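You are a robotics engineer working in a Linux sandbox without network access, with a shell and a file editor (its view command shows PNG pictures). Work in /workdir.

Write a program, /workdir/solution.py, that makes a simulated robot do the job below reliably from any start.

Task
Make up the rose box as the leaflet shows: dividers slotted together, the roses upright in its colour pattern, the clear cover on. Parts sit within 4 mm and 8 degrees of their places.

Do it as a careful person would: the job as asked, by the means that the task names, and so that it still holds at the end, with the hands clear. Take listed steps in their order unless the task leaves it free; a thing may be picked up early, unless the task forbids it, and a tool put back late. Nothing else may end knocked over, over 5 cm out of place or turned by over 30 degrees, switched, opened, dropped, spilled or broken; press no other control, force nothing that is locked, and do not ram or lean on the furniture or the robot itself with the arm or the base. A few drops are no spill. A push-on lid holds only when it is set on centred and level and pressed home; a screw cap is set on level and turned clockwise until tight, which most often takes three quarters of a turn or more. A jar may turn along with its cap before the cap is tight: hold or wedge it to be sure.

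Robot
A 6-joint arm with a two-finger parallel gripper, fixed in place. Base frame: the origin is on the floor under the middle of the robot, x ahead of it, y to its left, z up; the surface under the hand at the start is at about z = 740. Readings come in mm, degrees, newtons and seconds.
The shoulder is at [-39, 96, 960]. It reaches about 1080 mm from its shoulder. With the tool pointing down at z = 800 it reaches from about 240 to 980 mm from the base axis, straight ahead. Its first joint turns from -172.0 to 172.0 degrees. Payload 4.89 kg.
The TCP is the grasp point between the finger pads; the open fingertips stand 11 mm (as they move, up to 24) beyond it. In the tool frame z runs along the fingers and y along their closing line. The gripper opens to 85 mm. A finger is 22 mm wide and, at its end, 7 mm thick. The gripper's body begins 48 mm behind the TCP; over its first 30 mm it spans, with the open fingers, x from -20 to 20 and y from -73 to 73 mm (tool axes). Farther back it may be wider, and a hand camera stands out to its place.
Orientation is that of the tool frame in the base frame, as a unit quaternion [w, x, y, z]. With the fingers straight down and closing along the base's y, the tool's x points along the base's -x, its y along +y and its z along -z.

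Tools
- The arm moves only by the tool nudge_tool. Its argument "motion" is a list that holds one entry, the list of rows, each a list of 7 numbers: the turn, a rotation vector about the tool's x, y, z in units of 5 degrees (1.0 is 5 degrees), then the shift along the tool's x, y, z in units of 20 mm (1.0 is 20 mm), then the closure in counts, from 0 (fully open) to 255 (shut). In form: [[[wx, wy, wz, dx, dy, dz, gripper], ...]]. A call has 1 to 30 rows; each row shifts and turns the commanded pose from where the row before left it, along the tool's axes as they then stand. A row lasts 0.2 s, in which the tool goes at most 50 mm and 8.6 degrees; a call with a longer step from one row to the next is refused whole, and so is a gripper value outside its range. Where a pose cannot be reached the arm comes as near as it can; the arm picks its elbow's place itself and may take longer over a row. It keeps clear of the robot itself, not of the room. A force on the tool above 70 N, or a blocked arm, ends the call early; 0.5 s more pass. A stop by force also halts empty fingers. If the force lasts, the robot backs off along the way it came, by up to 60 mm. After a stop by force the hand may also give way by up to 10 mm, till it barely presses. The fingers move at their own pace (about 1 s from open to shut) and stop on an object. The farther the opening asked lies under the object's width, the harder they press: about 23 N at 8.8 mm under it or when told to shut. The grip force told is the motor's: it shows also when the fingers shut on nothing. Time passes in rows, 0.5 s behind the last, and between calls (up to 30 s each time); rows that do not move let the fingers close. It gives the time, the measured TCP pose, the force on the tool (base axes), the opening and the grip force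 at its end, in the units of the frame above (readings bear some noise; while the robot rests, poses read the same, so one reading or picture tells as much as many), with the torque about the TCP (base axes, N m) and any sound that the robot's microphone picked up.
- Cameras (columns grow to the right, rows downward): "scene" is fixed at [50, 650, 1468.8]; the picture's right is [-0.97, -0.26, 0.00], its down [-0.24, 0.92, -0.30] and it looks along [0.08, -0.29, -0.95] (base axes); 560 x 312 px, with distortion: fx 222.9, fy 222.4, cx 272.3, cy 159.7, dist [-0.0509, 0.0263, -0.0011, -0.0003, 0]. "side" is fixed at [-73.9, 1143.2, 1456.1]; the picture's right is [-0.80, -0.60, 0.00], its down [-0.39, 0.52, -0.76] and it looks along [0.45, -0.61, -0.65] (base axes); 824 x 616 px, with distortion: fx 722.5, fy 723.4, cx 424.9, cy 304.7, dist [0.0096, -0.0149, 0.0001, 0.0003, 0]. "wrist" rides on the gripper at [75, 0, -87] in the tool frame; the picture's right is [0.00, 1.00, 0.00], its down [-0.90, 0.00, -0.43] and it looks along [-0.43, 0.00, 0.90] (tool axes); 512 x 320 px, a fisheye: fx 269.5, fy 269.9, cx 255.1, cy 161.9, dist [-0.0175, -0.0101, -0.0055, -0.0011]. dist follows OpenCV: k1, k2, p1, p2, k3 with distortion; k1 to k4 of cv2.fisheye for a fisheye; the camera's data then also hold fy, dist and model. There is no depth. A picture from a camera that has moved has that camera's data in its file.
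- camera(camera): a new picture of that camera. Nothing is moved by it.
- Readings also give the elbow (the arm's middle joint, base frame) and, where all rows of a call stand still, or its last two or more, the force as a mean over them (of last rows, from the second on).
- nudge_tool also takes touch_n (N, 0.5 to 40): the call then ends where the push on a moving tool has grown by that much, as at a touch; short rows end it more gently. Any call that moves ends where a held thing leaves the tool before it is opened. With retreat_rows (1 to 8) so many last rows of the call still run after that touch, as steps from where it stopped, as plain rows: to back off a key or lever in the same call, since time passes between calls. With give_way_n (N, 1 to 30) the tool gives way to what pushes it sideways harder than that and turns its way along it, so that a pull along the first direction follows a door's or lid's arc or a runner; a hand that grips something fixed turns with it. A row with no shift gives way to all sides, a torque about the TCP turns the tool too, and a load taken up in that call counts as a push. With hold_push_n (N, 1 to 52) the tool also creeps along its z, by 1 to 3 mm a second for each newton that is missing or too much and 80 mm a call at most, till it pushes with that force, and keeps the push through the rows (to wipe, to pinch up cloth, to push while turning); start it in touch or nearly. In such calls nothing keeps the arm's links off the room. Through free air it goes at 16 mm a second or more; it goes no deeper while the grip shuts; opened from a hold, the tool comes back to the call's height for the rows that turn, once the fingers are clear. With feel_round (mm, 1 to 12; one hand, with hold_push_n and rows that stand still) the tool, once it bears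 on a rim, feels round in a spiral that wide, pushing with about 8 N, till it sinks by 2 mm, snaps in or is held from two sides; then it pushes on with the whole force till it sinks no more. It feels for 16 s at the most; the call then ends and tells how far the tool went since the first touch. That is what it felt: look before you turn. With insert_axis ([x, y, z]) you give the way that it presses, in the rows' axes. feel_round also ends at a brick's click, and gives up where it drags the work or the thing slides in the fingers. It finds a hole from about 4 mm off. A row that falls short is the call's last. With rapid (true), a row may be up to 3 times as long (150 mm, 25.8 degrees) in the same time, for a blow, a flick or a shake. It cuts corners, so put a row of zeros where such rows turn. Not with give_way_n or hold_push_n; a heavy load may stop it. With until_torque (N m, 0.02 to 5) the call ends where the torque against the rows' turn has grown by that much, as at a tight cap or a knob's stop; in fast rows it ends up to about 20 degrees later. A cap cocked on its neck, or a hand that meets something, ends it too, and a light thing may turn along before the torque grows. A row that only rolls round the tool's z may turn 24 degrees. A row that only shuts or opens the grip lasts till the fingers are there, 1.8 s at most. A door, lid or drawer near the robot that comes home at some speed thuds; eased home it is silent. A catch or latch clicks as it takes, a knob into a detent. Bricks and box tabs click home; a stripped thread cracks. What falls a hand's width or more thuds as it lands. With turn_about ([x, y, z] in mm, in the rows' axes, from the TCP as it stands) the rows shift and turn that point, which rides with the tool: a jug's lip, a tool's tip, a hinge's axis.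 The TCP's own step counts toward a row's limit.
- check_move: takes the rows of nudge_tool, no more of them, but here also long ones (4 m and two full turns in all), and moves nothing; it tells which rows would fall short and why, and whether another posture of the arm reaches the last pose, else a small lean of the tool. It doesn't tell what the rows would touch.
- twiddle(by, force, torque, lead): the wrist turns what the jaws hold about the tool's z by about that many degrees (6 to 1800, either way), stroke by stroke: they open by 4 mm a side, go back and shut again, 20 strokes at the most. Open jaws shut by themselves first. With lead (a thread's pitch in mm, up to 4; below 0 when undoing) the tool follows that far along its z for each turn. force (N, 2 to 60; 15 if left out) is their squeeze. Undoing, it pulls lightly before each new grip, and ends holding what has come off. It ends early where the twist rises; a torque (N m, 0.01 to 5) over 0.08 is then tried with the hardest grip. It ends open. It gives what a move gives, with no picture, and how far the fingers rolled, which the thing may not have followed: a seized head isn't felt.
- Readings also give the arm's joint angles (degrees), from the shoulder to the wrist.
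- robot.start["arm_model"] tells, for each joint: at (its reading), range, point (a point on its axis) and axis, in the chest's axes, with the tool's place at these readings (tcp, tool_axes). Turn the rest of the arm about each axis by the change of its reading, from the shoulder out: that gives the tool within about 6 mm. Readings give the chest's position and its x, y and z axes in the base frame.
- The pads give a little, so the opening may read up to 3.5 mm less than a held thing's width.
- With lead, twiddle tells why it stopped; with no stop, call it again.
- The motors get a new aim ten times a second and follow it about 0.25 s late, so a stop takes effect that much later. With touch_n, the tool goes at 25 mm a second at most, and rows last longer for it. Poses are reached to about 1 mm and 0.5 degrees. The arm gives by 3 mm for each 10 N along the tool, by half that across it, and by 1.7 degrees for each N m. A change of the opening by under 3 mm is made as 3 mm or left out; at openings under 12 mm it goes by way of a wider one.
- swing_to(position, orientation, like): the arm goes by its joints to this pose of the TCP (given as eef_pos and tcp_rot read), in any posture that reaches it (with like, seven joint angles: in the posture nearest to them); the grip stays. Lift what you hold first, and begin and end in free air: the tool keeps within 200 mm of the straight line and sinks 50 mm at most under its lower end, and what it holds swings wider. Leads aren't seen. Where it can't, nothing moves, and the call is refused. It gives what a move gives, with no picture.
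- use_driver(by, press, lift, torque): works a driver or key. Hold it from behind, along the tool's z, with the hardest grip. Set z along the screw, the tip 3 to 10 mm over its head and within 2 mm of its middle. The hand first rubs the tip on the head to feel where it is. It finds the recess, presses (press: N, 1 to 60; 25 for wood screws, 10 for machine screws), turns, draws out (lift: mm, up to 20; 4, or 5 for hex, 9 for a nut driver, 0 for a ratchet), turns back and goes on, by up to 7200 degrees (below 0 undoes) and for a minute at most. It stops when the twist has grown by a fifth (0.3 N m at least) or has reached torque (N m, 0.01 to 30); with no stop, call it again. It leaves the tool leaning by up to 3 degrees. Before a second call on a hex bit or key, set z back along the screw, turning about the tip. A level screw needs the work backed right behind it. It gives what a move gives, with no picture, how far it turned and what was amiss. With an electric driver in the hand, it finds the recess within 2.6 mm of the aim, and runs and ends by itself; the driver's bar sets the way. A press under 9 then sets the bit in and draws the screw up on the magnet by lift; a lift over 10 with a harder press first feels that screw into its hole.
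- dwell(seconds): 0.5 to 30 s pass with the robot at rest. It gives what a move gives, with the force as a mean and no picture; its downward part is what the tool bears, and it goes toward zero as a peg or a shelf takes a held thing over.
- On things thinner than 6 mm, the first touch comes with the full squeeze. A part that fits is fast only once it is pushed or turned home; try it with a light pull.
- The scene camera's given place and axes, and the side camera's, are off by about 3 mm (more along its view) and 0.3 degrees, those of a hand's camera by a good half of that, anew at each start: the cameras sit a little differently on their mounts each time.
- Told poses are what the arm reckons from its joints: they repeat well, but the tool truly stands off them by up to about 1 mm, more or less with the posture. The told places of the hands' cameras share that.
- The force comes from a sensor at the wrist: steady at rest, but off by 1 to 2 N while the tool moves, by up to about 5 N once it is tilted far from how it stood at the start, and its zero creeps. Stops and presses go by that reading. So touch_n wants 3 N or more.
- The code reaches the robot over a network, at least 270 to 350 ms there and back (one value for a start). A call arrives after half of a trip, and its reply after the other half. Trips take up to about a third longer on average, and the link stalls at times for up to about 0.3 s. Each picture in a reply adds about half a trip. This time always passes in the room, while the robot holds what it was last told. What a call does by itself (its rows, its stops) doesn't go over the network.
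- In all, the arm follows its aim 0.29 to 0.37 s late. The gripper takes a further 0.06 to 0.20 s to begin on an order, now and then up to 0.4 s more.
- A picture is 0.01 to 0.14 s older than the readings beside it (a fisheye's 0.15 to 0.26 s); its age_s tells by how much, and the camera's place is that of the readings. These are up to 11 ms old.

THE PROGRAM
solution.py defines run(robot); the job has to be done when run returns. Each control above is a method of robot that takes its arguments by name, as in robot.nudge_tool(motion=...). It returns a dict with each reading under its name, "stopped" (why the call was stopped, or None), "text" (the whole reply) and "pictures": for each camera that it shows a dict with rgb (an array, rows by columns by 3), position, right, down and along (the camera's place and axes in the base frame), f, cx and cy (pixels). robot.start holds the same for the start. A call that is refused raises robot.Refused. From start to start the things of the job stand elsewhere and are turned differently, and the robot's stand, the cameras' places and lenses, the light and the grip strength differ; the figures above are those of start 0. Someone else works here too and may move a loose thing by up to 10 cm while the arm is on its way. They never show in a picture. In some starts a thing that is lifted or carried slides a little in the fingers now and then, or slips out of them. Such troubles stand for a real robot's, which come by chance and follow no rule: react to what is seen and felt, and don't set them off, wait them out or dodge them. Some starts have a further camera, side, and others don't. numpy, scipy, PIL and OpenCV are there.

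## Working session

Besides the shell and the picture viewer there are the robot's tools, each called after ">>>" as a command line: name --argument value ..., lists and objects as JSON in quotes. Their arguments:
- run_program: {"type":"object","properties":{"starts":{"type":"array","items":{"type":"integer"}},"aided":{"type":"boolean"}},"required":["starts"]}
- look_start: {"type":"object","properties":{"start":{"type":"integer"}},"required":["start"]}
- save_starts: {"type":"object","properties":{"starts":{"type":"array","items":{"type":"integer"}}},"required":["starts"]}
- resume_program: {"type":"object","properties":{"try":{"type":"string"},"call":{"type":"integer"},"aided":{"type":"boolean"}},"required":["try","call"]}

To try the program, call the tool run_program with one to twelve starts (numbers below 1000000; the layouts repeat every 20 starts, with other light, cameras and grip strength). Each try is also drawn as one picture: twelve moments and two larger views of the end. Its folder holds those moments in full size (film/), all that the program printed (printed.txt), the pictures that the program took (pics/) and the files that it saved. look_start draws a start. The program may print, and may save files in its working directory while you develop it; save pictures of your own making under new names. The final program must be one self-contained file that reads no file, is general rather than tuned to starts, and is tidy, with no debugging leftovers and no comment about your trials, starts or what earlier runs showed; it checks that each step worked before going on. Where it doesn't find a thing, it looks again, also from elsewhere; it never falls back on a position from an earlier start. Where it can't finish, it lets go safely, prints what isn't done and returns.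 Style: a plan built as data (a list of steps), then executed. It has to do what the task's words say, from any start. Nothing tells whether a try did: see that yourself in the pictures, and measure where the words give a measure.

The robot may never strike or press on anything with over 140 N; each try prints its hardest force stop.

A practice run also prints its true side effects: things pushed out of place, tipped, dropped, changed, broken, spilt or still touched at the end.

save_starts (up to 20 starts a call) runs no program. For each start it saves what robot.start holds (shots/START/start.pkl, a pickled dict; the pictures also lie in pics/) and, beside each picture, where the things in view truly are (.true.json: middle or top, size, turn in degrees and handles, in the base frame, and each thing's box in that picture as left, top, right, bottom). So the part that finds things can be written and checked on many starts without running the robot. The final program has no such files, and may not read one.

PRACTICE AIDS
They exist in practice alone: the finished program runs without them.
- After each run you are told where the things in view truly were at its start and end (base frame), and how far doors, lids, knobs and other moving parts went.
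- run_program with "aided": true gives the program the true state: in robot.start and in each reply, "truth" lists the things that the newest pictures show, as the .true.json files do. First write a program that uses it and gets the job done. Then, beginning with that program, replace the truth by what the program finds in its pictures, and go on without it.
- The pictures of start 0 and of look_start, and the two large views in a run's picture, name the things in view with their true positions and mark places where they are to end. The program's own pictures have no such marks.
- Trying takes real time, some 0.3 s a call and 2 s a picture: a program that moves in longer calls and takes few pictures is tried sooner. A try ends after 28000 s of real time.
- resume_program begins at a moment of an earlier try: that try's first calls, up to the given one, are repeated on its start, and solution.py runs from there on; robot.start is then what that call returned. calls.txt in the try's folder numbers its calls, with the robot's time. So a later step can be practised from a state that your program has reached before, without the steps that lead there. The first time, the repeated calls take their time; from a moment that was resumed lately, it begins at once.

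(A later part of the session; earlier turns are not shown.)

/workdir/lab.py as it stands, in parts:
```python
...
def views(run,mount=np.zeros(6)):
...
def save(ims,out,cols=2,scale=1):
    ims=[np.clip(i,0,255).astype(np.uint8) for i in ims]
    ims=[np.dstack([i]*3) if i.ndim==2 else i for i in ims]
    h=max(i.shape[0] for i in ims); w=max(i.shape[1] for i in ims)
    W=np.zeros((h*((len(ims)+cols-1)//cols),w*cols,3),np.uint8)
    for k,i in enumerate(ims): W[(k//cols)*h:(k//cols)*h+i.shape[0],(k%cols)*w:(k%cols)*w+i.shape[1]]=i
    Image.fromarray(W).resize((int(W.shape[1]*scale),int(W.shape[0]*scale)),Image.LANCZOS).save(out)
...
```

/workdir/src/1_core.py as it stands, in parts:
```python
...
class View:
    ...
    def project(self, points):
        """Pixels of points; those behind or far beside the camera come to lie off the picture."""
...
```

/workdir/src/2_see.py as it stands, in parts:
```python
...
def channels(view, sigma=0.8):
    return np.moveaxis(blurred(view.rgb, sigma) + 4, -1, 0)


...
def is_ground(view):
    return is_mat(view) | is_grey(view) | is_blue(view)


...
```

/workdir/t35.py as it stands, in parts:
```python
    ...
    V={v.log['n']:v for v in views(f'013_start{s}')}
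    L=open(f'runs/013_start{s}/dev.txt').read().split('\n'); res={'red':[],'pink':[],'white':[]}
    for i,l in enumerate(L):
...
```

>>> run_program --starts '[100,101,102,103,104,105,106,107,108,109,110,115]' --aided true

```text
start 100: the program ran to its end; ended at 209 s after 101 calls; force stops 0; side effects: none; picture: runs/022_start100/film.png
truly, at the start (base frame, mm): long divider middle [518.0, 710.0, 766.0], turned -90.0 degrees; long divider middle [544.0, 710.0, 766.0], turned -90.0 degrees; short divider middle [440.0, 710.0, 766.0], turned -90.0 degrees; short divider middle [466.0, 710.0, 766.0], turned -90.0 degrees; short divider middle [492.0, 710.0, 766.0], turned -90.0 degrees; red paper rose middle [260.0, 529.0, 777.0], turned -12.0 degrees; pink paper rose middle [386.0, 741.0, 777.0], turned -90.0 degrees; pink paper rose middle [314.0, 876.0, 760.0], turned 29.0 degrees; red paper rose middle [386.0, 617.0, 777.0], turned -90.0 degrees; pink paper rose middle [324.0, 679.0, 777.0], turned -90.0 degrees; white paper rose middle [262.0, 741.0, 777.0], turned -90.0 degrees; white paper rose middle [386.0, 803.0, 777.0], turned -90.0 degrees; pink paper rose middle [261.0, 645.0, 777.0], turned 107.0 degrees; red paper rose middle [386.0, 679.0, 777.0], turned -90.0 degrees; pink paper rose middle [263.0, 414.0, 777.0], turned -28.0 degrees; pink paper rose middle [262.0, 803.0, 777.0], turned -90.0 degrees
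truly, at the end (base frame, mm): long divider middle [454.0, 425.0, 771.0], turned -90.0 degrees; long divider middle [396.0, 425.0, 771.0], turned -90.0 degrees; short divider middle [440.0, 710.0, 766.0], turned -90.0 degrees; short divider middle [466.0, 710.0, 766.0], turned -90.0 degrees; short divider middle [492.0, 710.0, 766.0], turned -90.0 degrees; red paper rose middle [260.0, 529.0, 777.0], turned -12.0 degrees; pink paper rose middle [386.0, 741.0, 777.0], turned -90.0 degrees; pink paper rose middle [314.0, 876.0, 760.0], turned 29.0 degrees; red paper rose middle [386.0, 617.0, 777.0], turned -90.0 degrees; pink paper rose middle [324.0, 679.0, 777.0], turned -90.0 degrees; white paper rose middle [262.0, 741.0, 777.0], turned -90.0 degrees; white paper rose middle [386.0, 803.0, 777.0], turned -90.0 degrees; pink paper rose middle [261.0, 645.0, 777.0], turned 107.0 degrees; red paper rose middle [386.0, 679.0, 777.0], turned -90.0 degrees; pink paper rose middle [263.0, 414.0, 777.0], turned -28.0 degrees; pink paper rose middle [262.0, 803.0, 777.0], turned -90.0 degrees

start 101: the program ran to its end; ended at 156 s after 76 calls; force stops 0; side effects: none; picture: runs/022_start101/film.png
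truly, at the start (base frame, mm): long divider middle [713.0, 373.0, 766.0], turned -45.0 degrees; long divider middle [731.0, 392.0, 766.0], turned -45.0 degrees; short divider middle [658.0, 318.0, 766.0], turned -45.0 degrees; short divider middle [676.0, 337.0, 766.0], turned -45.0 degrees; short divider middle [694.0, 355.0, 766.0], turned -45.0 degrees; red paper rose middle [554.0, 170.0, 777.0], turned -45.0 degrees; pink paper rose middle [598.0, 302.0, 777.0], turned -45.0 degrees; pink paper rose middle [510.0, 302.0, 777.0], turned -45.0 degrees; red paper rose middle [790.0, -23.0, 777.0], turned 130.0 degrees; pink paper rose middle [615.0, 197.0, 777.0], turned -46.0 degrees; white paper rose middle [510.0, 214.0, 777.0], turned -45.0 degrees; white paper rose middle [554.0, 346.0, 777.0], turned -45.0 degrees; pink paper rose middle [598.0, 127.0, 777.0], turned -45.0 degrees; red paper rose middle [641.0, 258.0, 777.0], turned -45.0 degrees; pink paper rose middle [554.0, 258.0, 777.0], turned -45.0 degrees; pink paper rose middle [450.0, 255.0, 777.0], turned 145.0 degrees
truly, at the end (base frame, mm): long divider middle [869.0, 127.0, 771.0], turned -45.0 degrees; long divider middle [731.0, 392.0, 766.0], turned -45.0 degrees; short divider middle [658.0, 318.0, 766.0], turned -45.0 degrees; short divider middle [676.0, 337.0, 766.0], turned -45.0 degrees; short divider middle [694.0, 355.0, 766.0], turned -45.0 degrees; red paper rose middle [554.0, 170.0, 777.0], turned -45.0 degrees; pink paper rose middle [598.0, 302.0, 777.0], turned -45.0 degrees; pink paper rose middle [510.0, 302.0, 777.0], turned -45.0 degrees; red paper rose middle [790.0, -23.0, 777.0], turned 130.0 degrees; pink paper rose middle [615.0, 197.0, 777.0], turned -46.0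 degrees; white paper rose middle [510.0, 214.0, 777.0], turned -45.0 degrees; white paper rose middle [554.0, 346.0, 777.0], turned -45.0 degrees; pink paper rose middle [598.0, 127.0, 777.0], turned -45.0 degrees; red paper rose middle [641.0, 258.0, 777.0], turned -45.0 degrees; pink paper rose middle [554.0, 258.0, 777.0], turned -45.0 degrees; pink paper rose middle [450.0, 255.0, 777.0], turned 145.0 degrees

start 102: the program ran to its end; ended at 162 s after 72 calls; force stops 0; side effects: none; picture: runs/022_start102/film.png
truly, at the start (base frame, mm): long divider middle [568.0, 710.0, 766.0], turned -90.0 degrees; long divider middle [594.0, 710.0, 766.0], turned -90.0 degrees; short divider middle [490.0, 710.0, 766.0], turned -90.0 degrees; short divider middle [516.0, 710.0, 766.0], turned -90.0 degrees; short divider middle [542.0, 710.0, 766.0], turned -90.0 degrees; red paper rose middle [302.0, 527.0, 777.0], turned 176.0 degrees; pink paper rose middle [436.0, 741.0, 777.0], turned -90.0 degrees; pink paper rose middle [374.0, 803.0, 777.0], turned -90.0 degrees; red paper rose middle [304.0, 325.0, 777.0], turned -29.0 degrees; pink paper rose middle [374.0, 679.0, 777.0], turned -90.0 degrees; white paper rose middle [312.0, 741.0, 777.0], turned -90.0 degrees; white paper rose middle [436.0, 803.0, 777.0], turned -90.0 degrees; pink paper rose middle [282.0, 434.0, 777.0], turned -143.0 degrees; red paper rose middle [436.0, 679.0, 777.0], turned -90.0 degrees; pink paper rose middle [374.0, 741.0, 777.0], turned -90.0 degrees; pink paper rose middle [312.0, 803.0, 777.0], turned -90.0 degrees
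truly, at the end (base frame, mm): long divider middle [556.0, 709.0, 771.0], turned -90.0 degrees; long divider middle [594.0, 710.0, 766.0], turned -90.0 degrees; short divider middle [490.0, 710.0, 766.0], turned -90.0 degrees; short divider middle [516.0, 710.0, 766.0], turned -90.0 degrees; short divider middle [541.0, 710.0, 766.0], turned -90.0 degrees; red paper rose middle [302.0, 527.0, 777.0], turned 176.0 degrees; pink paper rose middle [436.0, 741.0, 777.0], turned -90.0 degrees; pink paper rose middle [374.0, 803.0, 777.0], turned -90.0 degrees; red paper rose middle [304.0, 325.0, 777.0], turned -29.0 degrees; pink paper rose middle [374.0, 679.0, 777.0], turned -90.0 degrees; white paper rose middle [312.0, 741.0, 777.0], turned -90.0 degrees; white paper rose middle [436.0, 803.0, 777.0], turned -90.0 degrees; pink paper rose middle [282.0, 434.0, 777.0], turned -143.0 degrees; red paper rose middle [436.0, 679.0, 777.0], turned -90.0 degrees; pink paper rose middle [374.0, 741.0, 777.0], turned -90.0 degrees; pink paper rose middle [312.0, 803.0, 777.0], turned -90.0 degrees

start 103: the program ran to its end; ended at 207 s after 99 calls; force stops 0; side effects: none; picture: runs/022_start103/film.png
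truly, at the start (base frame, mm): long divider middle [518.0, 710.0, 766.0], turned -90.0 degrees; long divider middle [544.0, 710.0, 766.0], turned -90.0 degrees; short divider middle [440.0, 710.0, 766.0], turned -90.0 degrees; short divider middle [466.0, 710.0, 766.0], turned -90.0 degrees; short divider middle [492.0, 710.0, 766.0], turned -90.0 degrees; red paper rose middle [262.0, 679.0, 777.0], turned -90.0 degrees; pink paper rose middle [386.0, 741.0, 777.0], turned -90.0 degrees; pink paper rose middle [326.0, 828.0, 777.0], turned 9.0 degrees; red paper rose middle [386.0, 617.0, 777.0], turned -90.0 degrees; pink paper rose middle [324.0, 679.0, 777.0], turned -90.0 degrees; white paper rose middle [262.0, 741.0, 777.0], turned -90.0 degrees; white paper rose middle [386.0, 803.0, 777.0], turned -90.0 degrees; pink paper rose middle [253.0, 518.0, 777.0], turned 40.0 degrees; red paper rose middle [386.0, 679.0, 777.0], turned -90.0 degrees; pink paper rose middle [324.0, 741.0, 777.0], turned -90.0 degrees; pink paper rose middle [262.0, 803.0, 777.0], turned -90.0 degrees
truly, at the end (base frame, mm): long divider middle [454.0, 425.0, 771.0], turned -90.0 degrees; long divider middle [514.0, 652.0, 788.0], turned -89.0 degrees; short divider middle [440.0, 710.0, 766.0], turned -90.0 degrees; short divider middle [466.0, 710.0, 766.0], turned -90.0 degrees; short divider middle [492.0, 710.0, 766.0], turned -90.0 degrees; red paper rose middle [262.0, 679.0, 777.0], turned -90.0 degrees; pink paper rose middle [386.0, 741.0, 777.0], turned -90.0 degrees; pink paper rose middle [326.0, 828.0, 777.0], turned 9.0 degrees; red paper rose middle [386.0, 617.0, 777.0], turned -90.0 degrees; pink paper rose middle [324.0, 679.0, 777.0], turned -90.0 degrees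; white paper rose middle [262.0, 741.0, 777.0], turned -90.0 degrees; white paper rose middle [386.0, 803.0, 777.0], turned -90.0 degrees; pink paper rose middle [253.0, 518.0, 777.0], turned 40.0 degrees; red paper rose middle [386.0, 679.0, 777.0], turned -90.0 degrees; pink paper rose middle [324.0, 741.0, 777.0], turned -90.0 degrees; pink paper rose middle [262.0, 803.0, 777.0], turned -90.0 degrees

start 104: the program ran to its end; ended at 159 s after 72 calls; force stops 0; side effects: none; picture: runs/022_start104/film.png
truly, at the start (base frame, mm): long divider middle [518.0, 710.0, 766.0], turned -90.0 degrees; long divider middle [544.0, 710.0, 766.0], turned -90.0 degrees; short divider middle [440.0, 710.0, 766.0], turned -90.0 degrees; short divider middle [466.0, 710.0, 766.0], turned -90.0 degrees; short divider middle [492.0, 710.0, 766.0], turned -90.0 degrees; red paper rose middle [262.0, 679.0, 777.0], turned -90.0 degrees; pink paper rose middle [386.0, 741.0, 777.0], turned -90.0 degrees; pink paper rose middle [324.0, 803.0, 777.0], turned -90.0 degrees; red paper rose middle [254.0, 432.0, 777.0], turned 100.0 degrees; pink paper rose middle [324.0, 679.0, 777.0], turned -90.0 degrees; white paper rose middle [262.0, 741.0, 777.0], turned -90.0 degrees; white paper rose middle [386.0, 803.0, 777.0], turned -90.0 degrees; pink paper rose middle [262.0, 617.0, 777.0], turned -90.0 degrees; red paper rose middle [386.0, 679.0, 777.0], turned -90.0 degrees; pink paper rose middle [324.0, 741.0, 777.0], turned -90.0 degrees; pink paper rose middle [262.0, 803.0, 777.0], turned -90.0 degrees
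truly, at the end (base frame, mm): long divider middle [488.0, 578.0, 799.0], turned -90.0 degrees; long divider middle [544.0, 710.0, 766.0], turned -90.0 degrees; short divider middle [440.0, 710.0, 766.0], turned -90.0 degrees; short divider middle [466.0, 710.0, 766.0], turned -90.0 degrees; short divider middle [492.0, 710.0, 766.0], turned -90.0 degrees; red paper rose middle [262.0, 679.0, 777.0], turned -90.0 degrees; pink paper rose middle [386.0, 741.0, 777.0], turned -90.0 degrees; pink paper rose middle [324.0, 803.0, 777.0], turned -90.0 degrees; red paper rose middle [254.0, 432.0, 777.0], turned 100.0 degrees; pink paper rose middle [324.0, 679.0, 777.0], turned -90.0 degrees; white paper rose middle [262.0, 741.0, 777.0], turned -90.0 degrees; white paper rose middle [386.0, 803.0, 777.0], turned -90.0 degrees; pink paper rose middle [262.0, 617.0, 777.0], turned -90.0 degrees; red paper rose middle [386.0, 679.0, 777.0], turned -90.0 degrees; pink paper rose middle [324.0, 741.0, 777.0], turned -90.0 degrees; pink paper rose middle [262.0, 803.0, 777.0], turned -90.0 degrees

start 105: the program ran to its end; ended at 251 s after 125 calls; force stops 0; side effects: none; picture: runs/022_start105/film.png
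truly, at the start (base frame, mm): long divider middle [768.0, -240.0, 766.0], turned -90.0 degrees; long divider middle [794.0, -240.0, 766.0], turned -90.0 degrees; short divider middle [690.0, -240.0, 766.0], turned -90.0 degrees; short divider middle [716.0, -240.0, 766.0], turned -90.0 degrees; short divider middle [742.0, -240.0, 766.0], turned -90.0 degrees; red paper rose middle [512.0, -271.0, 777.0], turned -90.0 degrees; pink paper rose middle [636.0, -209.0, 777.0], turned -90.0 degrees; pink paper rose middle [574.0, -147.0, 777.0], turned -90.0 degrees; red paper rose middle [636.0, -333.0, 777.0], turned -90.0 degrees; pink paper rose middle [527.0, -465.0, 777.0], turned -170.0 degrees; white paper rose middle [512.0, -209.0, 777.0], turned -90.0 degrees; white paper rose middle [636.0, -147.0, 777.0], turned -90.0 degrees; pink paper rose middle [512.0, -333.0, 777.0], turned -90.0 degrees; red paper rose middle [574.0, -344.0, 777.0], turned 160.0 degrees; pink paper rose middle [574.0, -209.0, 777.0], turned -90.0 degrees; pink paper rose middle [511.0, -135.0, 777.0], turned 32.0 degrees
truly, at the end (base frame, mm): long divider middle [704.0, -524.0, 771.0], turned -90.0 degrees; long divider middle [646.0, -523.0, 771.0], turned -90.0 degrees; short divider middle [690.0, -240.0, 766.0], turned -90.0 degrees; short divider middle [716.0, -240.0, 766.0], turned -90.0 degrees; short divider middle [675.0, -524.0, 794.0], turned 0.0 degrees; red paper rose middle [512.0, -271.0, 777.0], turned -90.0 degrees; pink paper rose middle [636.0, -209.0, 777.0], turned -90.0 degrees; pink paper rose middle [574.0, -147.0, 777.0], turned -90.0 degrees; red paper rose middle [636.0, -333.0, 777.0], turned -90.0 degrees; pink paper rose middle [527.0, -465.0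, 777.0], turned -170.0 degrees; white paper rose middle [512.0, -209.0, 777.0], turned -90.0 degrees; white paper rose middle [636.0, -147.0, 777.0], turned -90.0 degrees; pink paper rose middle [512.0, -333.0, 777.0], turned -90.0 degrees; red paper rose middle [574.0, -344.0, 777.0], turned 160.0 degrees; pink paper rose middle [574.0, -209.0, 777.0], turned -90.0 degrees; pink paper rose middle [511.0, -135.0, 777.0], turned 32.0 degrees

start 106: the program ran to its end; ended at 139 s after 68 calls; force stops 0; side effects: none; picture: runs/022_start106/film.png
truly, at the start (base frame, mm): long divider middle [818.0, -190.0, 766.0], turned -90.0 degrees; long divider middle [844.0, -190.0, 766.0], turned -90.0 degrees; short divider middle [740.0, -190.0, 766.0], turned -90.0 degrees; short divider middle [766.0, -190.0, 766.0], turned -90.0 degrees; short divider middle [792.0, -190.0, 766.0], turned -90.0 degrees; red paper rose middle [587.0, -385.0, 777.0], turned 84.0 degrees; pink paper rose middle [686.0, -159.0, 777.0], turned -90.0 degrees; pink paper rose middle [624.0, -97.0, 777.0], turned -90.0 degrees; red paper rose middle [567.0, -554.0, 777.0], turned 157.0 degrees; pink paper rose middle [624.0, -221.0, 777.0], turned -90.0 degrees; white paper rose middle [558.0, -179.0, 777.0], turned -60.0 degrees; white paper rose middle [686.0, -97.0, 777.0], turned -90.0 degrees; pink paper rose middle [553.0, -262.0, 777.0], turned 147.0 degrees; red paper rose middle [686.0, -221.0, 777.0], turned -90.0 degrees; pink paper rose middle [624.0, -159.0, 777.0], turned -90.0 degrees; pink paper rose middle [549.0, -71.0, 777.0], turned -23.0 degrees
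truly, at the end (base frame, mm): long divider middle [806.0, -190.0, 771.0], turned -90.0 degrees; long divider middle [844.0, -190.0, 766.0], turned -90.0 degrees; short divider middle [740.0, -190.0, 766.0], turned -90.0 degrees; short divider middle [766.0, -190.0, 766.0], turned -90.0 degrees; short divider middle [791.0, -190.0, 766.0], turned -90.0 degrees; red paper rose middle [587.0, -385.0, 777.0], turned 84.0 degrees; pink paper rose middle [686.0, -159.0, 777.0], turned -90.0 degrees; pink paper rose middle [624.0, -97.0, 777.0], turned -90.0 degrees; red paper rose middle [567.0, -554.0, 777.0], turned 157.0 degrees; pink paper rose middle [624.0, -221.0, 777.0], turned -90.0 degrees; white paper rose middle [558.0, -179.0, 777.0], turned -60.0 degrees; white paper rose middle [686.0, -97.0, 777.0], turned -90.0 degrees; pink paper rose middle [553.0, -262.0, 777.0], turned 147.0 degrees; red paper rose middle [686.0, -221.0, 777.0], turned -90.0 degrees; pink paper rose middle [624.0, -159.0, 777.0], turned -90.0 degrees; pink paper rose middle [549.0, -71.0, 777.0], turned -23.0 degrees

start 107: the program ran to its end; ended at 215 s after 103 calls; force stops 0; side effects: none; picture: runs/022_start107/film.png
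truly, at the start (base frame, mm): long divider middle [518.0, 710.0, 766.0], turned -90.0 degrees; long divider middle [544.0, 710.0, 766.0], turned -90.0 degrees; short divider middle [440.0, 710.0, 766.0], turned -90.0 degrees; short divider middle [466.0, 710.0, 766.0], turned -90.0 degrees; short divider middle [492.0, 710.0, 766.0], turned -90.0 degrees; red paper rose middle [274.0, 460.0, 777.0], turned -140.0 degrees; pink paper rose middle [386.0, 741.0, 777.0], turned -90.0 degrees; pink paper rose middle [236.0, 549.0, 777.0], turned -55.0 degrees; red paper rose middle [386.0, 617.0, 777.0], turned -90.0 degrees; pink paper rose middle [308.0, 678.0, 777.0], turned 163.0 degrees; white paper rose middle [262.0, 741.0, 777.0], turned -90.0 degrees; white paper rose middle [386.0, 803.0, 777.0], turned -90.0 degrees; pink paper rose middle [262.0, 617.0, 777.0], turned -90.0 degrees; red paper rose middle [386.0, 679.0, 777.0], turned -90.0 degrees; pink paper rose middle [324.0, 741.0, 777.0], turned -90.0 degrees; pink paper rose middle [262.0, 803.0, 777.0], turned -90.0 degrees
truly, at the end (base frame, mm): long divider middle [454.0, 425.0, 771.0], turned -90.0 degrees; long divider middle [396.0, 426.0, 790.0], turned -90.0 degrees; short divider middle [440.0, 710.0, 766.0], turned -90.0 degrees; short divider middle [466.0, 710.0, 766.0], turned -90.0 degrees; short divider middle [492.0, 710.0, 766.0], turned -90.0 degrees; red paper rose middle [274.0, 460.0, 777.0], turned -140.0 degrees; pink paper rose middle [386.0, 741.0, 777.0], turned -90.0 degrees; pink paper rose middle [236.0, 549.0, 777.0], turned -55.0 degrees; red paper rose middle [386.0, 617.0, 777.0], turned -90.0 degrees; pink paper rose middle [308.0, 678.0, 777.0], turned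 163.0 degrees; white paper rose middle [262.0, 741.0, 777.0], turned -90.0 degrees; white paper rose middle [386.0, 803.0, 777.0], turned -90.0 degrees; pink paper rose middle [262.0, 617.0, 777.0], turned -90.0 degrees; red paper rose middle [386.0, 679.0, 777.0], turned -90.0 degrees; pink paper rose middle [324.0, 741.0, 777.0], turned -90.0 degrees; pink paper rose middle [262.0, 803.0, 777.0], turned -90.0 degrees

start 108: the program ran to its end; ended at 156 s after 74 calls; force stops 0; side effects: none; picture: runs/022_start108/film.png
truly, at the start (base frame, mm): long divider middle [518.0, 710.0, 766.0], turned -90.0 degrees; long divider middle [544.0, 710.0, 766.0], turned -90.0 degrees; short divider middle [440.0, 710.0, 766.0], turned -90.0 degrees; short divider middle [466.0, 710.0, 766.0], turned -90.0 degrees; short divider middle [492.0, 710.0, 766.0], turned -90.0 degrees; red paper rose middle [262.0, 679.0, 777.0], turned -90.0 degrees; pink paper rose middle [386.0, 741.0, 777.0], turned -90.0 degrees; pink paper rose middle [233.0, 550.0, 777.0], turned -167.0 degrees; red paper rose middle [265.0, 357.0, 777.0], turned 128.0 degrees; pink paper rose middle [324.0, 679.0, 777.0], turned -90.0 degrees; white paper rose middle [262.0, 741.0, 777.0], turned -90.0 degrees; white paper rose middle [386.0, 803.0, 777.0], turned -90.0 degrees; pink paper rose middle [262.0, 617.0, 777.0], turned -90.0 degrees; red paper rose middle [235.0, 431.0, 777.0], turned -134.0 degrees; pink paper rose middle [324.0, 741.0, 777.0], turned -90.0 degrees; pink paper rose middle [262.0, 803.0, 777.0], turned -90.0 degrees
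truly, at the end (base frame, mm): long divider middle [463.0, 448.0, 792.0], turned -90.0 degrees; long divider middle [544.0, 710.0, 766.0], turned -90.0 degrees; short divider middle [440.0, 710.0, 766.0], turned -90.0 degrees; short divider middle [466.0, 710.0, 766.0], turned -90.0 degrees; short divider middle [492.0, 710.0, 766.0], turned -90.0 degrees; red paper rose middle [262.0, 679.0, 777.0], turned -90.0 degrees; pink paper rose middle [386.0, 741.0, 777.0], turned -90.0 degrees; pink paper rose middle [233.0, 550.0, 777.0], turned -167.0 degrees; red paper rose middle [265.0, 357.0, 777.0], turned 128.0 degrees; pink paper rose middle [324.0, 679.0, 777.0], turned -90.0 degrees; white paper rose middle [262.0, 741.0, 777.0], turned -90.0 degrees; white paper rose middle [386.0, 803.0, 777.0], turned -90.0 degrees; pink paper rose middle [262.0, 617.0, 777.0], turned -90.0 degrees; red paper rose middle [235.0, 431.0, 777.0], turned -135.0 degrees; pink paper rose middle [324.0, 741.0, 777.0], turned -90.0 degrees; pink paper rose middle [262.0, 803.0, 777.0], turned -90.0 degrees

start 109: the program ran to its end; ended at 216 s after 101 calls; force stops 0; side effects: none; picture: runs/022_start109/film.png
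truly, at the start (base frame, mm): long divider middle [618.0, 710.0, 766.0], turned -90.0 degrees; long divider middle [644.0, 710.0, 766.0], turned -90.0 degrees; short divider middle [540.0, 710.0, 766.0], turned -90.0 degrees; short divider middle [566.0, 710.0, 766.0], turned -90.0 degrees; short divider middle [592.0, 710.0, 766.0], turned -90.0 degrees; red paper rose middle [357.0, 469.0, 777.0], turned -146.0 degrees; pink paper rose middle [486.0, 741.0, 777.0], turned -90.0 degrees; pink paper rose middle [424.0, 803.0, 777.0], turned -90.0 degrees; red paper rose middle [486.0, 617.0, 777.0], turned -90.0 degrees; pink paper rose middle [376.0, 665.0, 777.0], turned 176.0 degrees; white paper rose middle [362.0, 741.0, 777.0], turned -90.0 degrees; white paper rose middle [486.0, 803.0, 777.0], turned -90.0 degrees; pink paper rose middle [558.0, 880.0, 760.0], turned 177.0 degrees; red paper rose middle [486.0, 679.0, 777.0], turned -90.0 degrees; pink paper rose middle [424.0, 741.0, 777.0], turned -90.0 degrees; pink paper rose middle [362.0, 803.0, 777.0], turned -90.0 degrees
truly, at the end (base frame, mm): long divider middle [554.0, 425.0, 771.0], turned -90.0 degrees; long divider middle [497.0, 427.0, 790.0], turned -90.0 degrees; short divider middle [540.0, 710.0, 766.0], turned -90.0 degrees; short divider middle [566.0, 710.0, 766.0], turned -90.0 degrees; short divider middle [592.0, 710.0, 766.0], turned -90.0 degrees; red paper rose middle [357.0, 469.0, 777.0], turned -146.0 degrees; pink paper rose middle [486.0, 741.0, 777.0], turned -90.0 degrees; pink paper rose middle [424.0, 803.0, 777.0], turned -90.0 degrees; red paper rose middle [486.0, 617.0, 777.0], turned -90.0 degrees; pink paper rose middle [376.0, 665.0, 777.0], turned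 176.0 degrees; white paper rose middle [362.0, 741.0, 777.0], turned -90.0 degrees; white paper rose middle [486.0, 803.0, 777.0], turned -90.0 degrees; pink paper rose middle [558.0, 880.0, 760.0], turned 177.0 degrees; red paper rose middle [486.0, 679.0, 777.0], turned -90.0 degrees; pink paper rose middle [424.0, 741.0, 777.0], turned -90.0 degrees; pink paper rose middle [362.0, 803.0, 777.0], turned -90.0 degrees

start 110: the program ran to its end; ended at 181 s after 97 calls; force stops 0; side effects: none; picture: runs/022_start110/film.png
truly, at the start (base frame, mm): long divider middle [642.0, 303.0, 766.0], turned -45.0 degrees; long divider middle [660.0, 321.0, 766.0], turned -45.0 degrees; short divider middle [587.0, 247.0, 766.0], turned -45.0 degrees; short divider middle [605.0, 266.0, 766.0], turned -45.0 degrees; short divider middle [624.0, 284.0, 766.0], turned -45.0 degrees; red paper rose middle [477.0, 368.0, 760.0], turned -132.0 degrees; pink paper rose middle [527.0, 231.0, 777.0], turned -45.0 degrees; pink paper rose middle [499.0, 49.0, 777.0], turned 28.0 degrees; red paper rose middle [614.0, 144.0, 777.0], turned -45.0 degrees; pink paper rose middle [527.0, 144.0, 777.0], turned -45.0 degrees; white paper rose middle [439.0, 144.0, 777.0], turned -45.0 degrees; white paper rose middle [483.0, 275.0, 777.0], turned -45.0 degrees; pink paper rose middle [730.0, -165.0, 777.0], turned -105.0 degrees; red paper rose middle [680.0, -112.0, 777.0], turned 141.0 degrees; pink paper rose middle [571.0, 95.0, 777.0], turned -167.0 degrees; pink paper rose middle [395.0, 187.0, 777.0], turned -45.0 degrees
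truly, at the end (base frame, mm): long divider middle [636.0, 308.0, 774.0], turned -45.0 degrees; long divider middle [660.0, 321.0, 766.0], turned -45.0 degrees; short divider middle [587.0, 247.0, 766.0], turned -45.0 degrees; short divider middle [605.0, 266.0, 766.0], turned -45.0 degrees; short divider middle [624.0, 284.0, 766.0], turned -45.0 degrees; red paper rose middle [477.0, 368.0, 760.0], turned -132.0 degrees; pink paper rose middle [527.0, 231.0, 777.0], turned -45.0 degrees; pink paper rose middle [499.0, 49.0, 777.0], turned 28.0 degrees; red paper rose middle [614.0, 144.0, 777.0], turned -45.0 degrees; pink paper rose middle [527.0, 144.0, 777.0], turned -45.0 degrees; white paper rose middle [439.0, 144.0, 777.0], turned -45.0 degrees; white paper rose middle [483.0, 275.0, 777.0], turned -45.0 degrees; pink paper rose middle [730.0, -165.0, 777.0], turned -105.0 degrees; red paper rose middle [680.0, -112.0, 777.0], turned 141.0 degrees; pink paper rose middle [571.0, 95.0, 777.0], turned -167.0 degrees; pink paper rose middle [395.0, 187.0, 777.0], turned -45.0 degrees

start 115: the program ran to its end; ended at 319 s after 171 calls; force stops 0; side effects: none; picture: runs/022_start115/film.png
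truly, at the start (base frame, mm): long divider middle [240.0, 768.0, 766.0], turned 0.0 degrees; long divider middle [240.0, 794.0, 766.0], turned 0.0 degrees; short divider middle [240.0, 690.0, 766.0], turned 0.0 degrees; short divider middle [240.0, 716.0, 766.0], turned 0.0 degrees; short divider middle [240.0, 742.0, 766.0], turned 0.0 degrees; red paper rose middle [271.0, 512.0, 777.0], turned 0.0 degrees; pink paper rose middle [209.0, 636.0, 777.0], turned 0.0 degrees; pink paper rose middle [147.0, 574.0, 777.0], turned 0.0 degrees; red paper rose middle [333.0, 636.0, 777.0], turned 0.0 degrees; pink paper rose middle [429.0, 494.0, 777.0], turned -31.0 degrees; white paper rose middle [209.0, 512.0, 777.0], turned 0.0 degrees; white paper rose middle [147.0, 636.0, 777.0], turned 0.0 degrees; pink paper rose middle [345.0, 501.0, 777.0], turned 59.0 degrees; red paper rose middle [271.0, 636.0, 777.0], turned 0.0 degrees; pink paper rose middle [209.0, 574.0, 777.0], turned 0.0 degrees; pink paper rose middle [136.0, 493.0, 777.0], turned -169.0 degrees
truly, at the end (base frame, mm): long divider middle [523.0, 702.0, 771.0], turned 0.0 degrees; long divider middle [523.0, 644.0, 771.0], turned 0.0 degrees; short divider middle [337.0, 677.0, 789.0], turned 51.0 degrees; short divider middle [581.0, 673.0, 771.0], turned 90.0 degrees; short divider middle [524.0, 673.0, 771.0], turned 90.0 degrees; red paper rose middle [271.0, 512.0, 777.0], turned 0.0 degrees; pink paper rose middle [209.0, 636.0, 777.0], turned 0.0 degrees; pink paper rose middle [147.0, 574.0, 777.0], turned 0.0 degrees; red paper rose middle [333.0, 636.0, 777.0], turned 0.0 degrees; pink paper rose middle [429.0, 494.0, 777.0], turned -31.0 degrees; white paper rose middle [209.0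, 512.0, 777.0], turned 0.0 degrees; white paper rose middle [147.0, 636.0, 777.0], turned 0.0 degrees; pink paper rose middle [345.0, 501.0, 777.0], turned 59.0 degrees; red paper rose middle [271.0, 636.0, 777.0], turned 0.0 degrees; pink paper rose middle [209.0, 574.0, 777.0], turned 0.0 degrees; pink paper rose middle [136.0, 493.0, 777.0], turned -169.0 degrees
```

```bash
cd /workdir && cat > t36.py <<'E'
from lab import *
import sys
run=sys.argv[1]
ims=[]
for d in sorted(glob.glob(f'runs/{run}_start*')):
    r=d.split('/')[1]; vs=views(r)
    T=vs[-1].log['truth']
    odd=[t for t in T if 'divider' in t['name'] and (t['tilt']>2 or min(abs(t['centre'][2]-766),abs(t['centre'][2]-771))>1)]
    inj=[l.strip() for l in open(d+'/dev.txt') if l.startswith(('INJECT','SETBACK'))]
    print(r,inj,[(t['centre'],t['tilt']) for t in odd])
    if odd:
        c=np.array(odd[0]['centre'],float)
        cand=sorted(vs[-10:],key=lambda v:np.linalg.norm(v.project(c)-[256,130]))
        for v in cand[:2]:
            im=np.ascontiguousarray(np.clip(v.rgb*1.1,0,255).astype(np.uint8)[:260]); cv2.putText(im,r[4:],(5,20),0,0.6,(255,255,0),2); ims.append(im)
save(ims,'v/a.png',4,0.95)
E
python3 t36.py 022
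```

```text
022_start100 ['INJECT divider 0 4', 'SETBACK stopped in row 1: the held thing left the tool'] []
022_start101 ['INJECT divider 0 2', 'SETBACK stopped in row 1: the held thing left the tool'] []
022_start102 ['INJECT divider 0 14', 'SETBACK stopped in row 1: the held thing left the tool'] [([556.0, 709.0, 771.0], 53), ([541.0, 710.0, 766.0], 5)]
022_start103 ['INJECT divider 5 15', 'SETBACK stopped in row 1: the held thing left the tool'] [([514.0, 652.0, 788.0], 11)]
022_start104 ['INJECT divider 7 14', 'SETBACK stopped in row 1: the held thing left the tool'] [([488.0, 578.0, 799.0], 17)]
022_start105 ['INJECT divider 1 4', 'SETBACK stopped in row 1: the held thing left the tool'] [([675.0, -524.0, 794.0], 10)]
022_start106 ['SETBACK stopped in row 4: the held thing left the tool'] [([806.0, -190.0, 771.0], 53), ([791.0, -190.0, 766.0], 5)]
022_start107 ['INJECT divider 1 5', 'SETBACK stopped in row 1: the held thing left the tool'] [([396.0, 426.0, 790.0], 10)]
022_start108 ['INJECT divider 11 14', 'SETBACK stopped in row 1: the held thing left the tool'] [([463.0, 448.0, 792.0], 11)]
022_start109 ['INJECT divider 1 5', 'SETBACK stopped in row 1: the held thing left the tool'] [([497.0, 427.0, 790.0], 10)]
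022_start110 ["SETBACK the divider's far end doesn't find its slot"] [([636.0, 308.0, 774.0], 7)]
022_start115 ['INJECT divider 8 17', 'SETBACK stopped in row 1: the held thing left the tool'] [([337.0, 677.0, 789.0], 65)]
```

View /workdir/v/a.png

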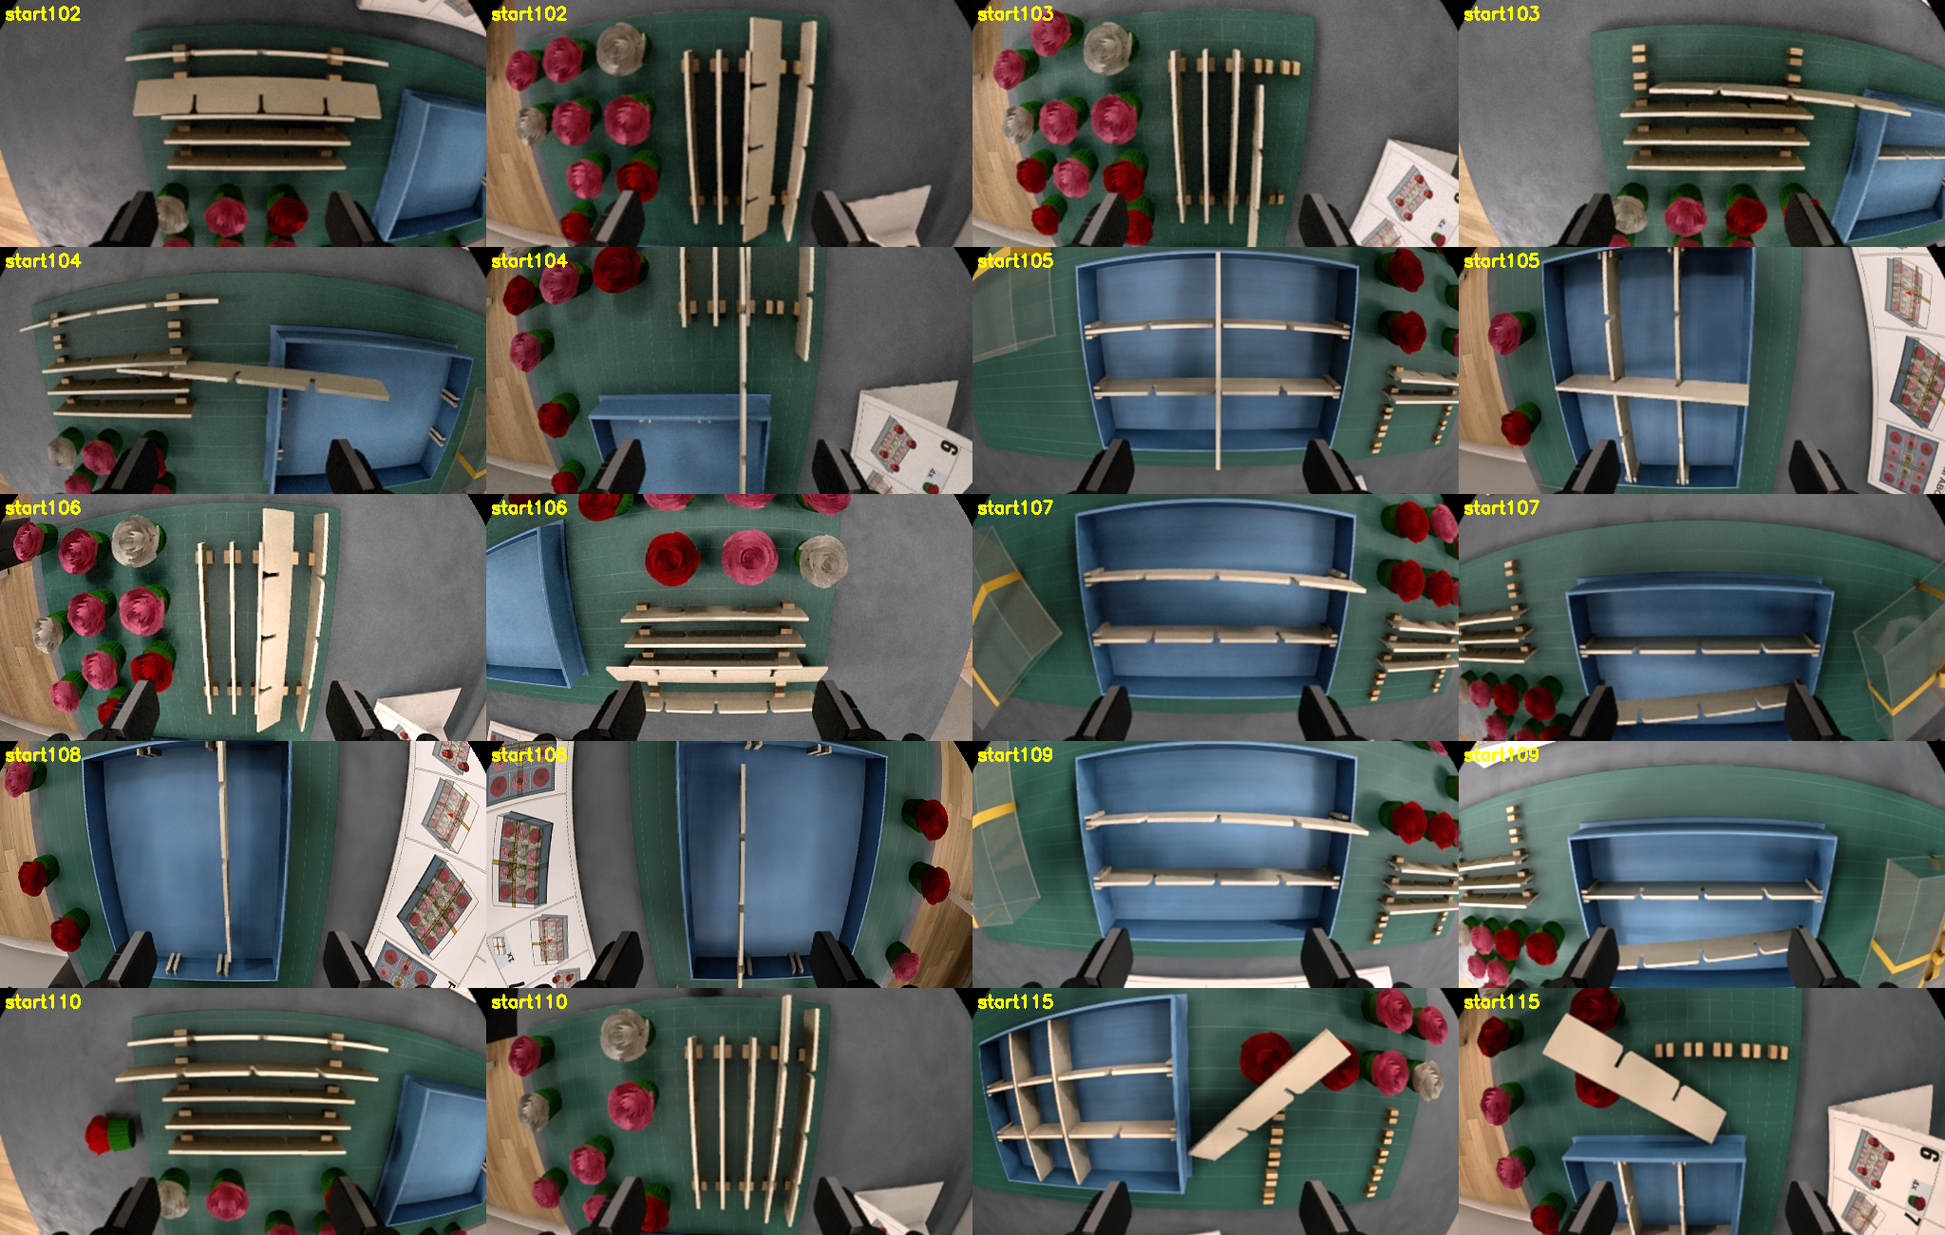

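```bash
cd /workdir && awk '/STEP slot/{f=1} f' runs/022_start110/dev.txt | head -36 | sed 's/ M \[[^]]*\]//' | cut -c1-130 | grep -v "picture\|blobs" | head -32; cat > t37.py <<'E'
from lab import *
def is_board(view):
    r, g, b = channels(view,0.6)
    return (r > 1.06 * b) & (r > 0.97*g) & (r < 1.3 * g) & (b > 0.58 * g) & (g > 25)
ims=[]
for r,ks in (('022_start102',(-12,-11)),('022_start105',(-4,-3)),('022_start115',(-8,))):
    vs=views(r)
    for k in ks:
        v=vs[k]; ims.append(v.rgb*1.2); vote=1.0*is_board(v)-is_ground(v)*~is_board(v); ims.append((128+127*vote*v.clear))
save(ims,'v/a.png',4,0.9)
E
python3 t37.py
```

```text
STEP slot in a long divider (231.00 0 -29.00)
   #21 t 39.50 [830.4, 88.9, 900.6] F [0.2, 0.2, 0.3] w 85.30 0.00   
  box P(777.3,35.5,135.08)
   #23 t 43.40 [562.2, 264.4, 910.2] F [0.2, 0.6, 0.1] w 85.30 0.10   
   #25 t 45.60 [618.6, 317.7, 910.1] F [0.1, 0.4, 0.2] w 85.30 0.10   
divider P(641.7,303.1,-44.97)
   #27 t 48.00 [616.8, 328.2, 822.1] F [0.0, 0.2, -0.1] w 16.10 0.00   
   #28 t 50.20 [616.3, 328.5, 792.4] F [0.5, -0.5, -0.2] w 16.10 0.10 {'touch_n': 4}  
   #29 t 51.70 [616.4, 328.4, 792.4] F [0.4, -0.2, -0.3] w 2.90 16.20   
   #30 t 53.90 [616.4, 328.5, 792.4] F [0.6, -0.2, 0.0] w 2.90 16.00   
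   #31 t 55.70 [616.3, 328.4, 826.3] F [0.2, -0.1, -0.9] w 2.90 15.40   
   #32 t 59.30 [764.2, 90.4, 863.9] F [0.2, 0.2, 0.1] w 2.90 16.50   
  box P(777.2,36.0,135.11)
  held P(789.5,65.0,-44.97) P(789.6,64.5,-45.31)
   #34 t 61.20 [771.4, 82.8, 846.2] F [-0.2, 0.5, -0.3] w 2.90 16.50   
   #35 t 63.20 [771.6, 83.0, 835.1] F [0.5, 0.3, 2.4] w 2.90 15.80 {'touch_n': 4}  
   #36 t 64.80 [770.1, 83.9, 834.3] F [1.8, -0.2, 3.1] w 2.90 16.10 {'touch_n': 6}  
   #37 t 66.10 [771.2, 82.7, 829.5] F [0.3, 0.6, 2.3] w 2.90 15.90 {'touch_n': 5}  
   #38 t 68.00 [771.5, 82.6, 822.7] F [0.1, 0.3, 1.1] w 2.90 16.20 {'touch_n': 3.5} stopped in row 3: the force on the tool change
   #39 t 69.60 [771.5, 83.1, 829.3] F [-0.1, 0.2, 0.1] w 2.90 15.50 {'touch_n': 5}  
   #40 t 71.10 [771.2, 84.8, 823.0] F [-0.7, 0.4, 3.2] w 2.90 16.00 {'touch_n': 3.5}  
   #41 t 72.50 [771.0, 84.8, 823.0] F [0.2, 0.0, 0.7] w 2.90 16.10 {'touch_n': 5} stopped in row 3: the force on the tool changed 
  insert 0.90 0.90 [-0.91  2.71 25.6 ] [0.2 0.  0.7]
   #42 t 73.70 [771.8, 83.6, 822.8] F [-0.3, -0.7, 0.7] w 3.10 16.40   
   #43 t 75.00 [772.0, 83.5, 822.7] F [0.5, -0.4, 0.2] w 3.10 16.20 {'touch_n': 5} stopped in row 3: the force on the tool changed
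  insert 0.90 1.80 [ 0.09  1.41 25.3 ] [ 0.5 -0.4  0.2]
   #44 t 76.20 [770.3, 84.7, 823.1] F [0.7, -0.7, 1.6] w 2.90 16.30   
   #45 t 77.60 [770.4, 84.7, 822.8] F [0.8, -0.5, 1.2] w 2.90 16.20 {'touch_n': 5} stopped in row 3: the force on the tool changed
  insert 0.90 0.00 [-1.51  2.61 25.4 ] [ 0.8 -0.5  1.2]
   #46 t 78.80 [771.3, 84.5, 822.8] F [-1.3, -0.5, 0.4] w 3.10 16.00   
```

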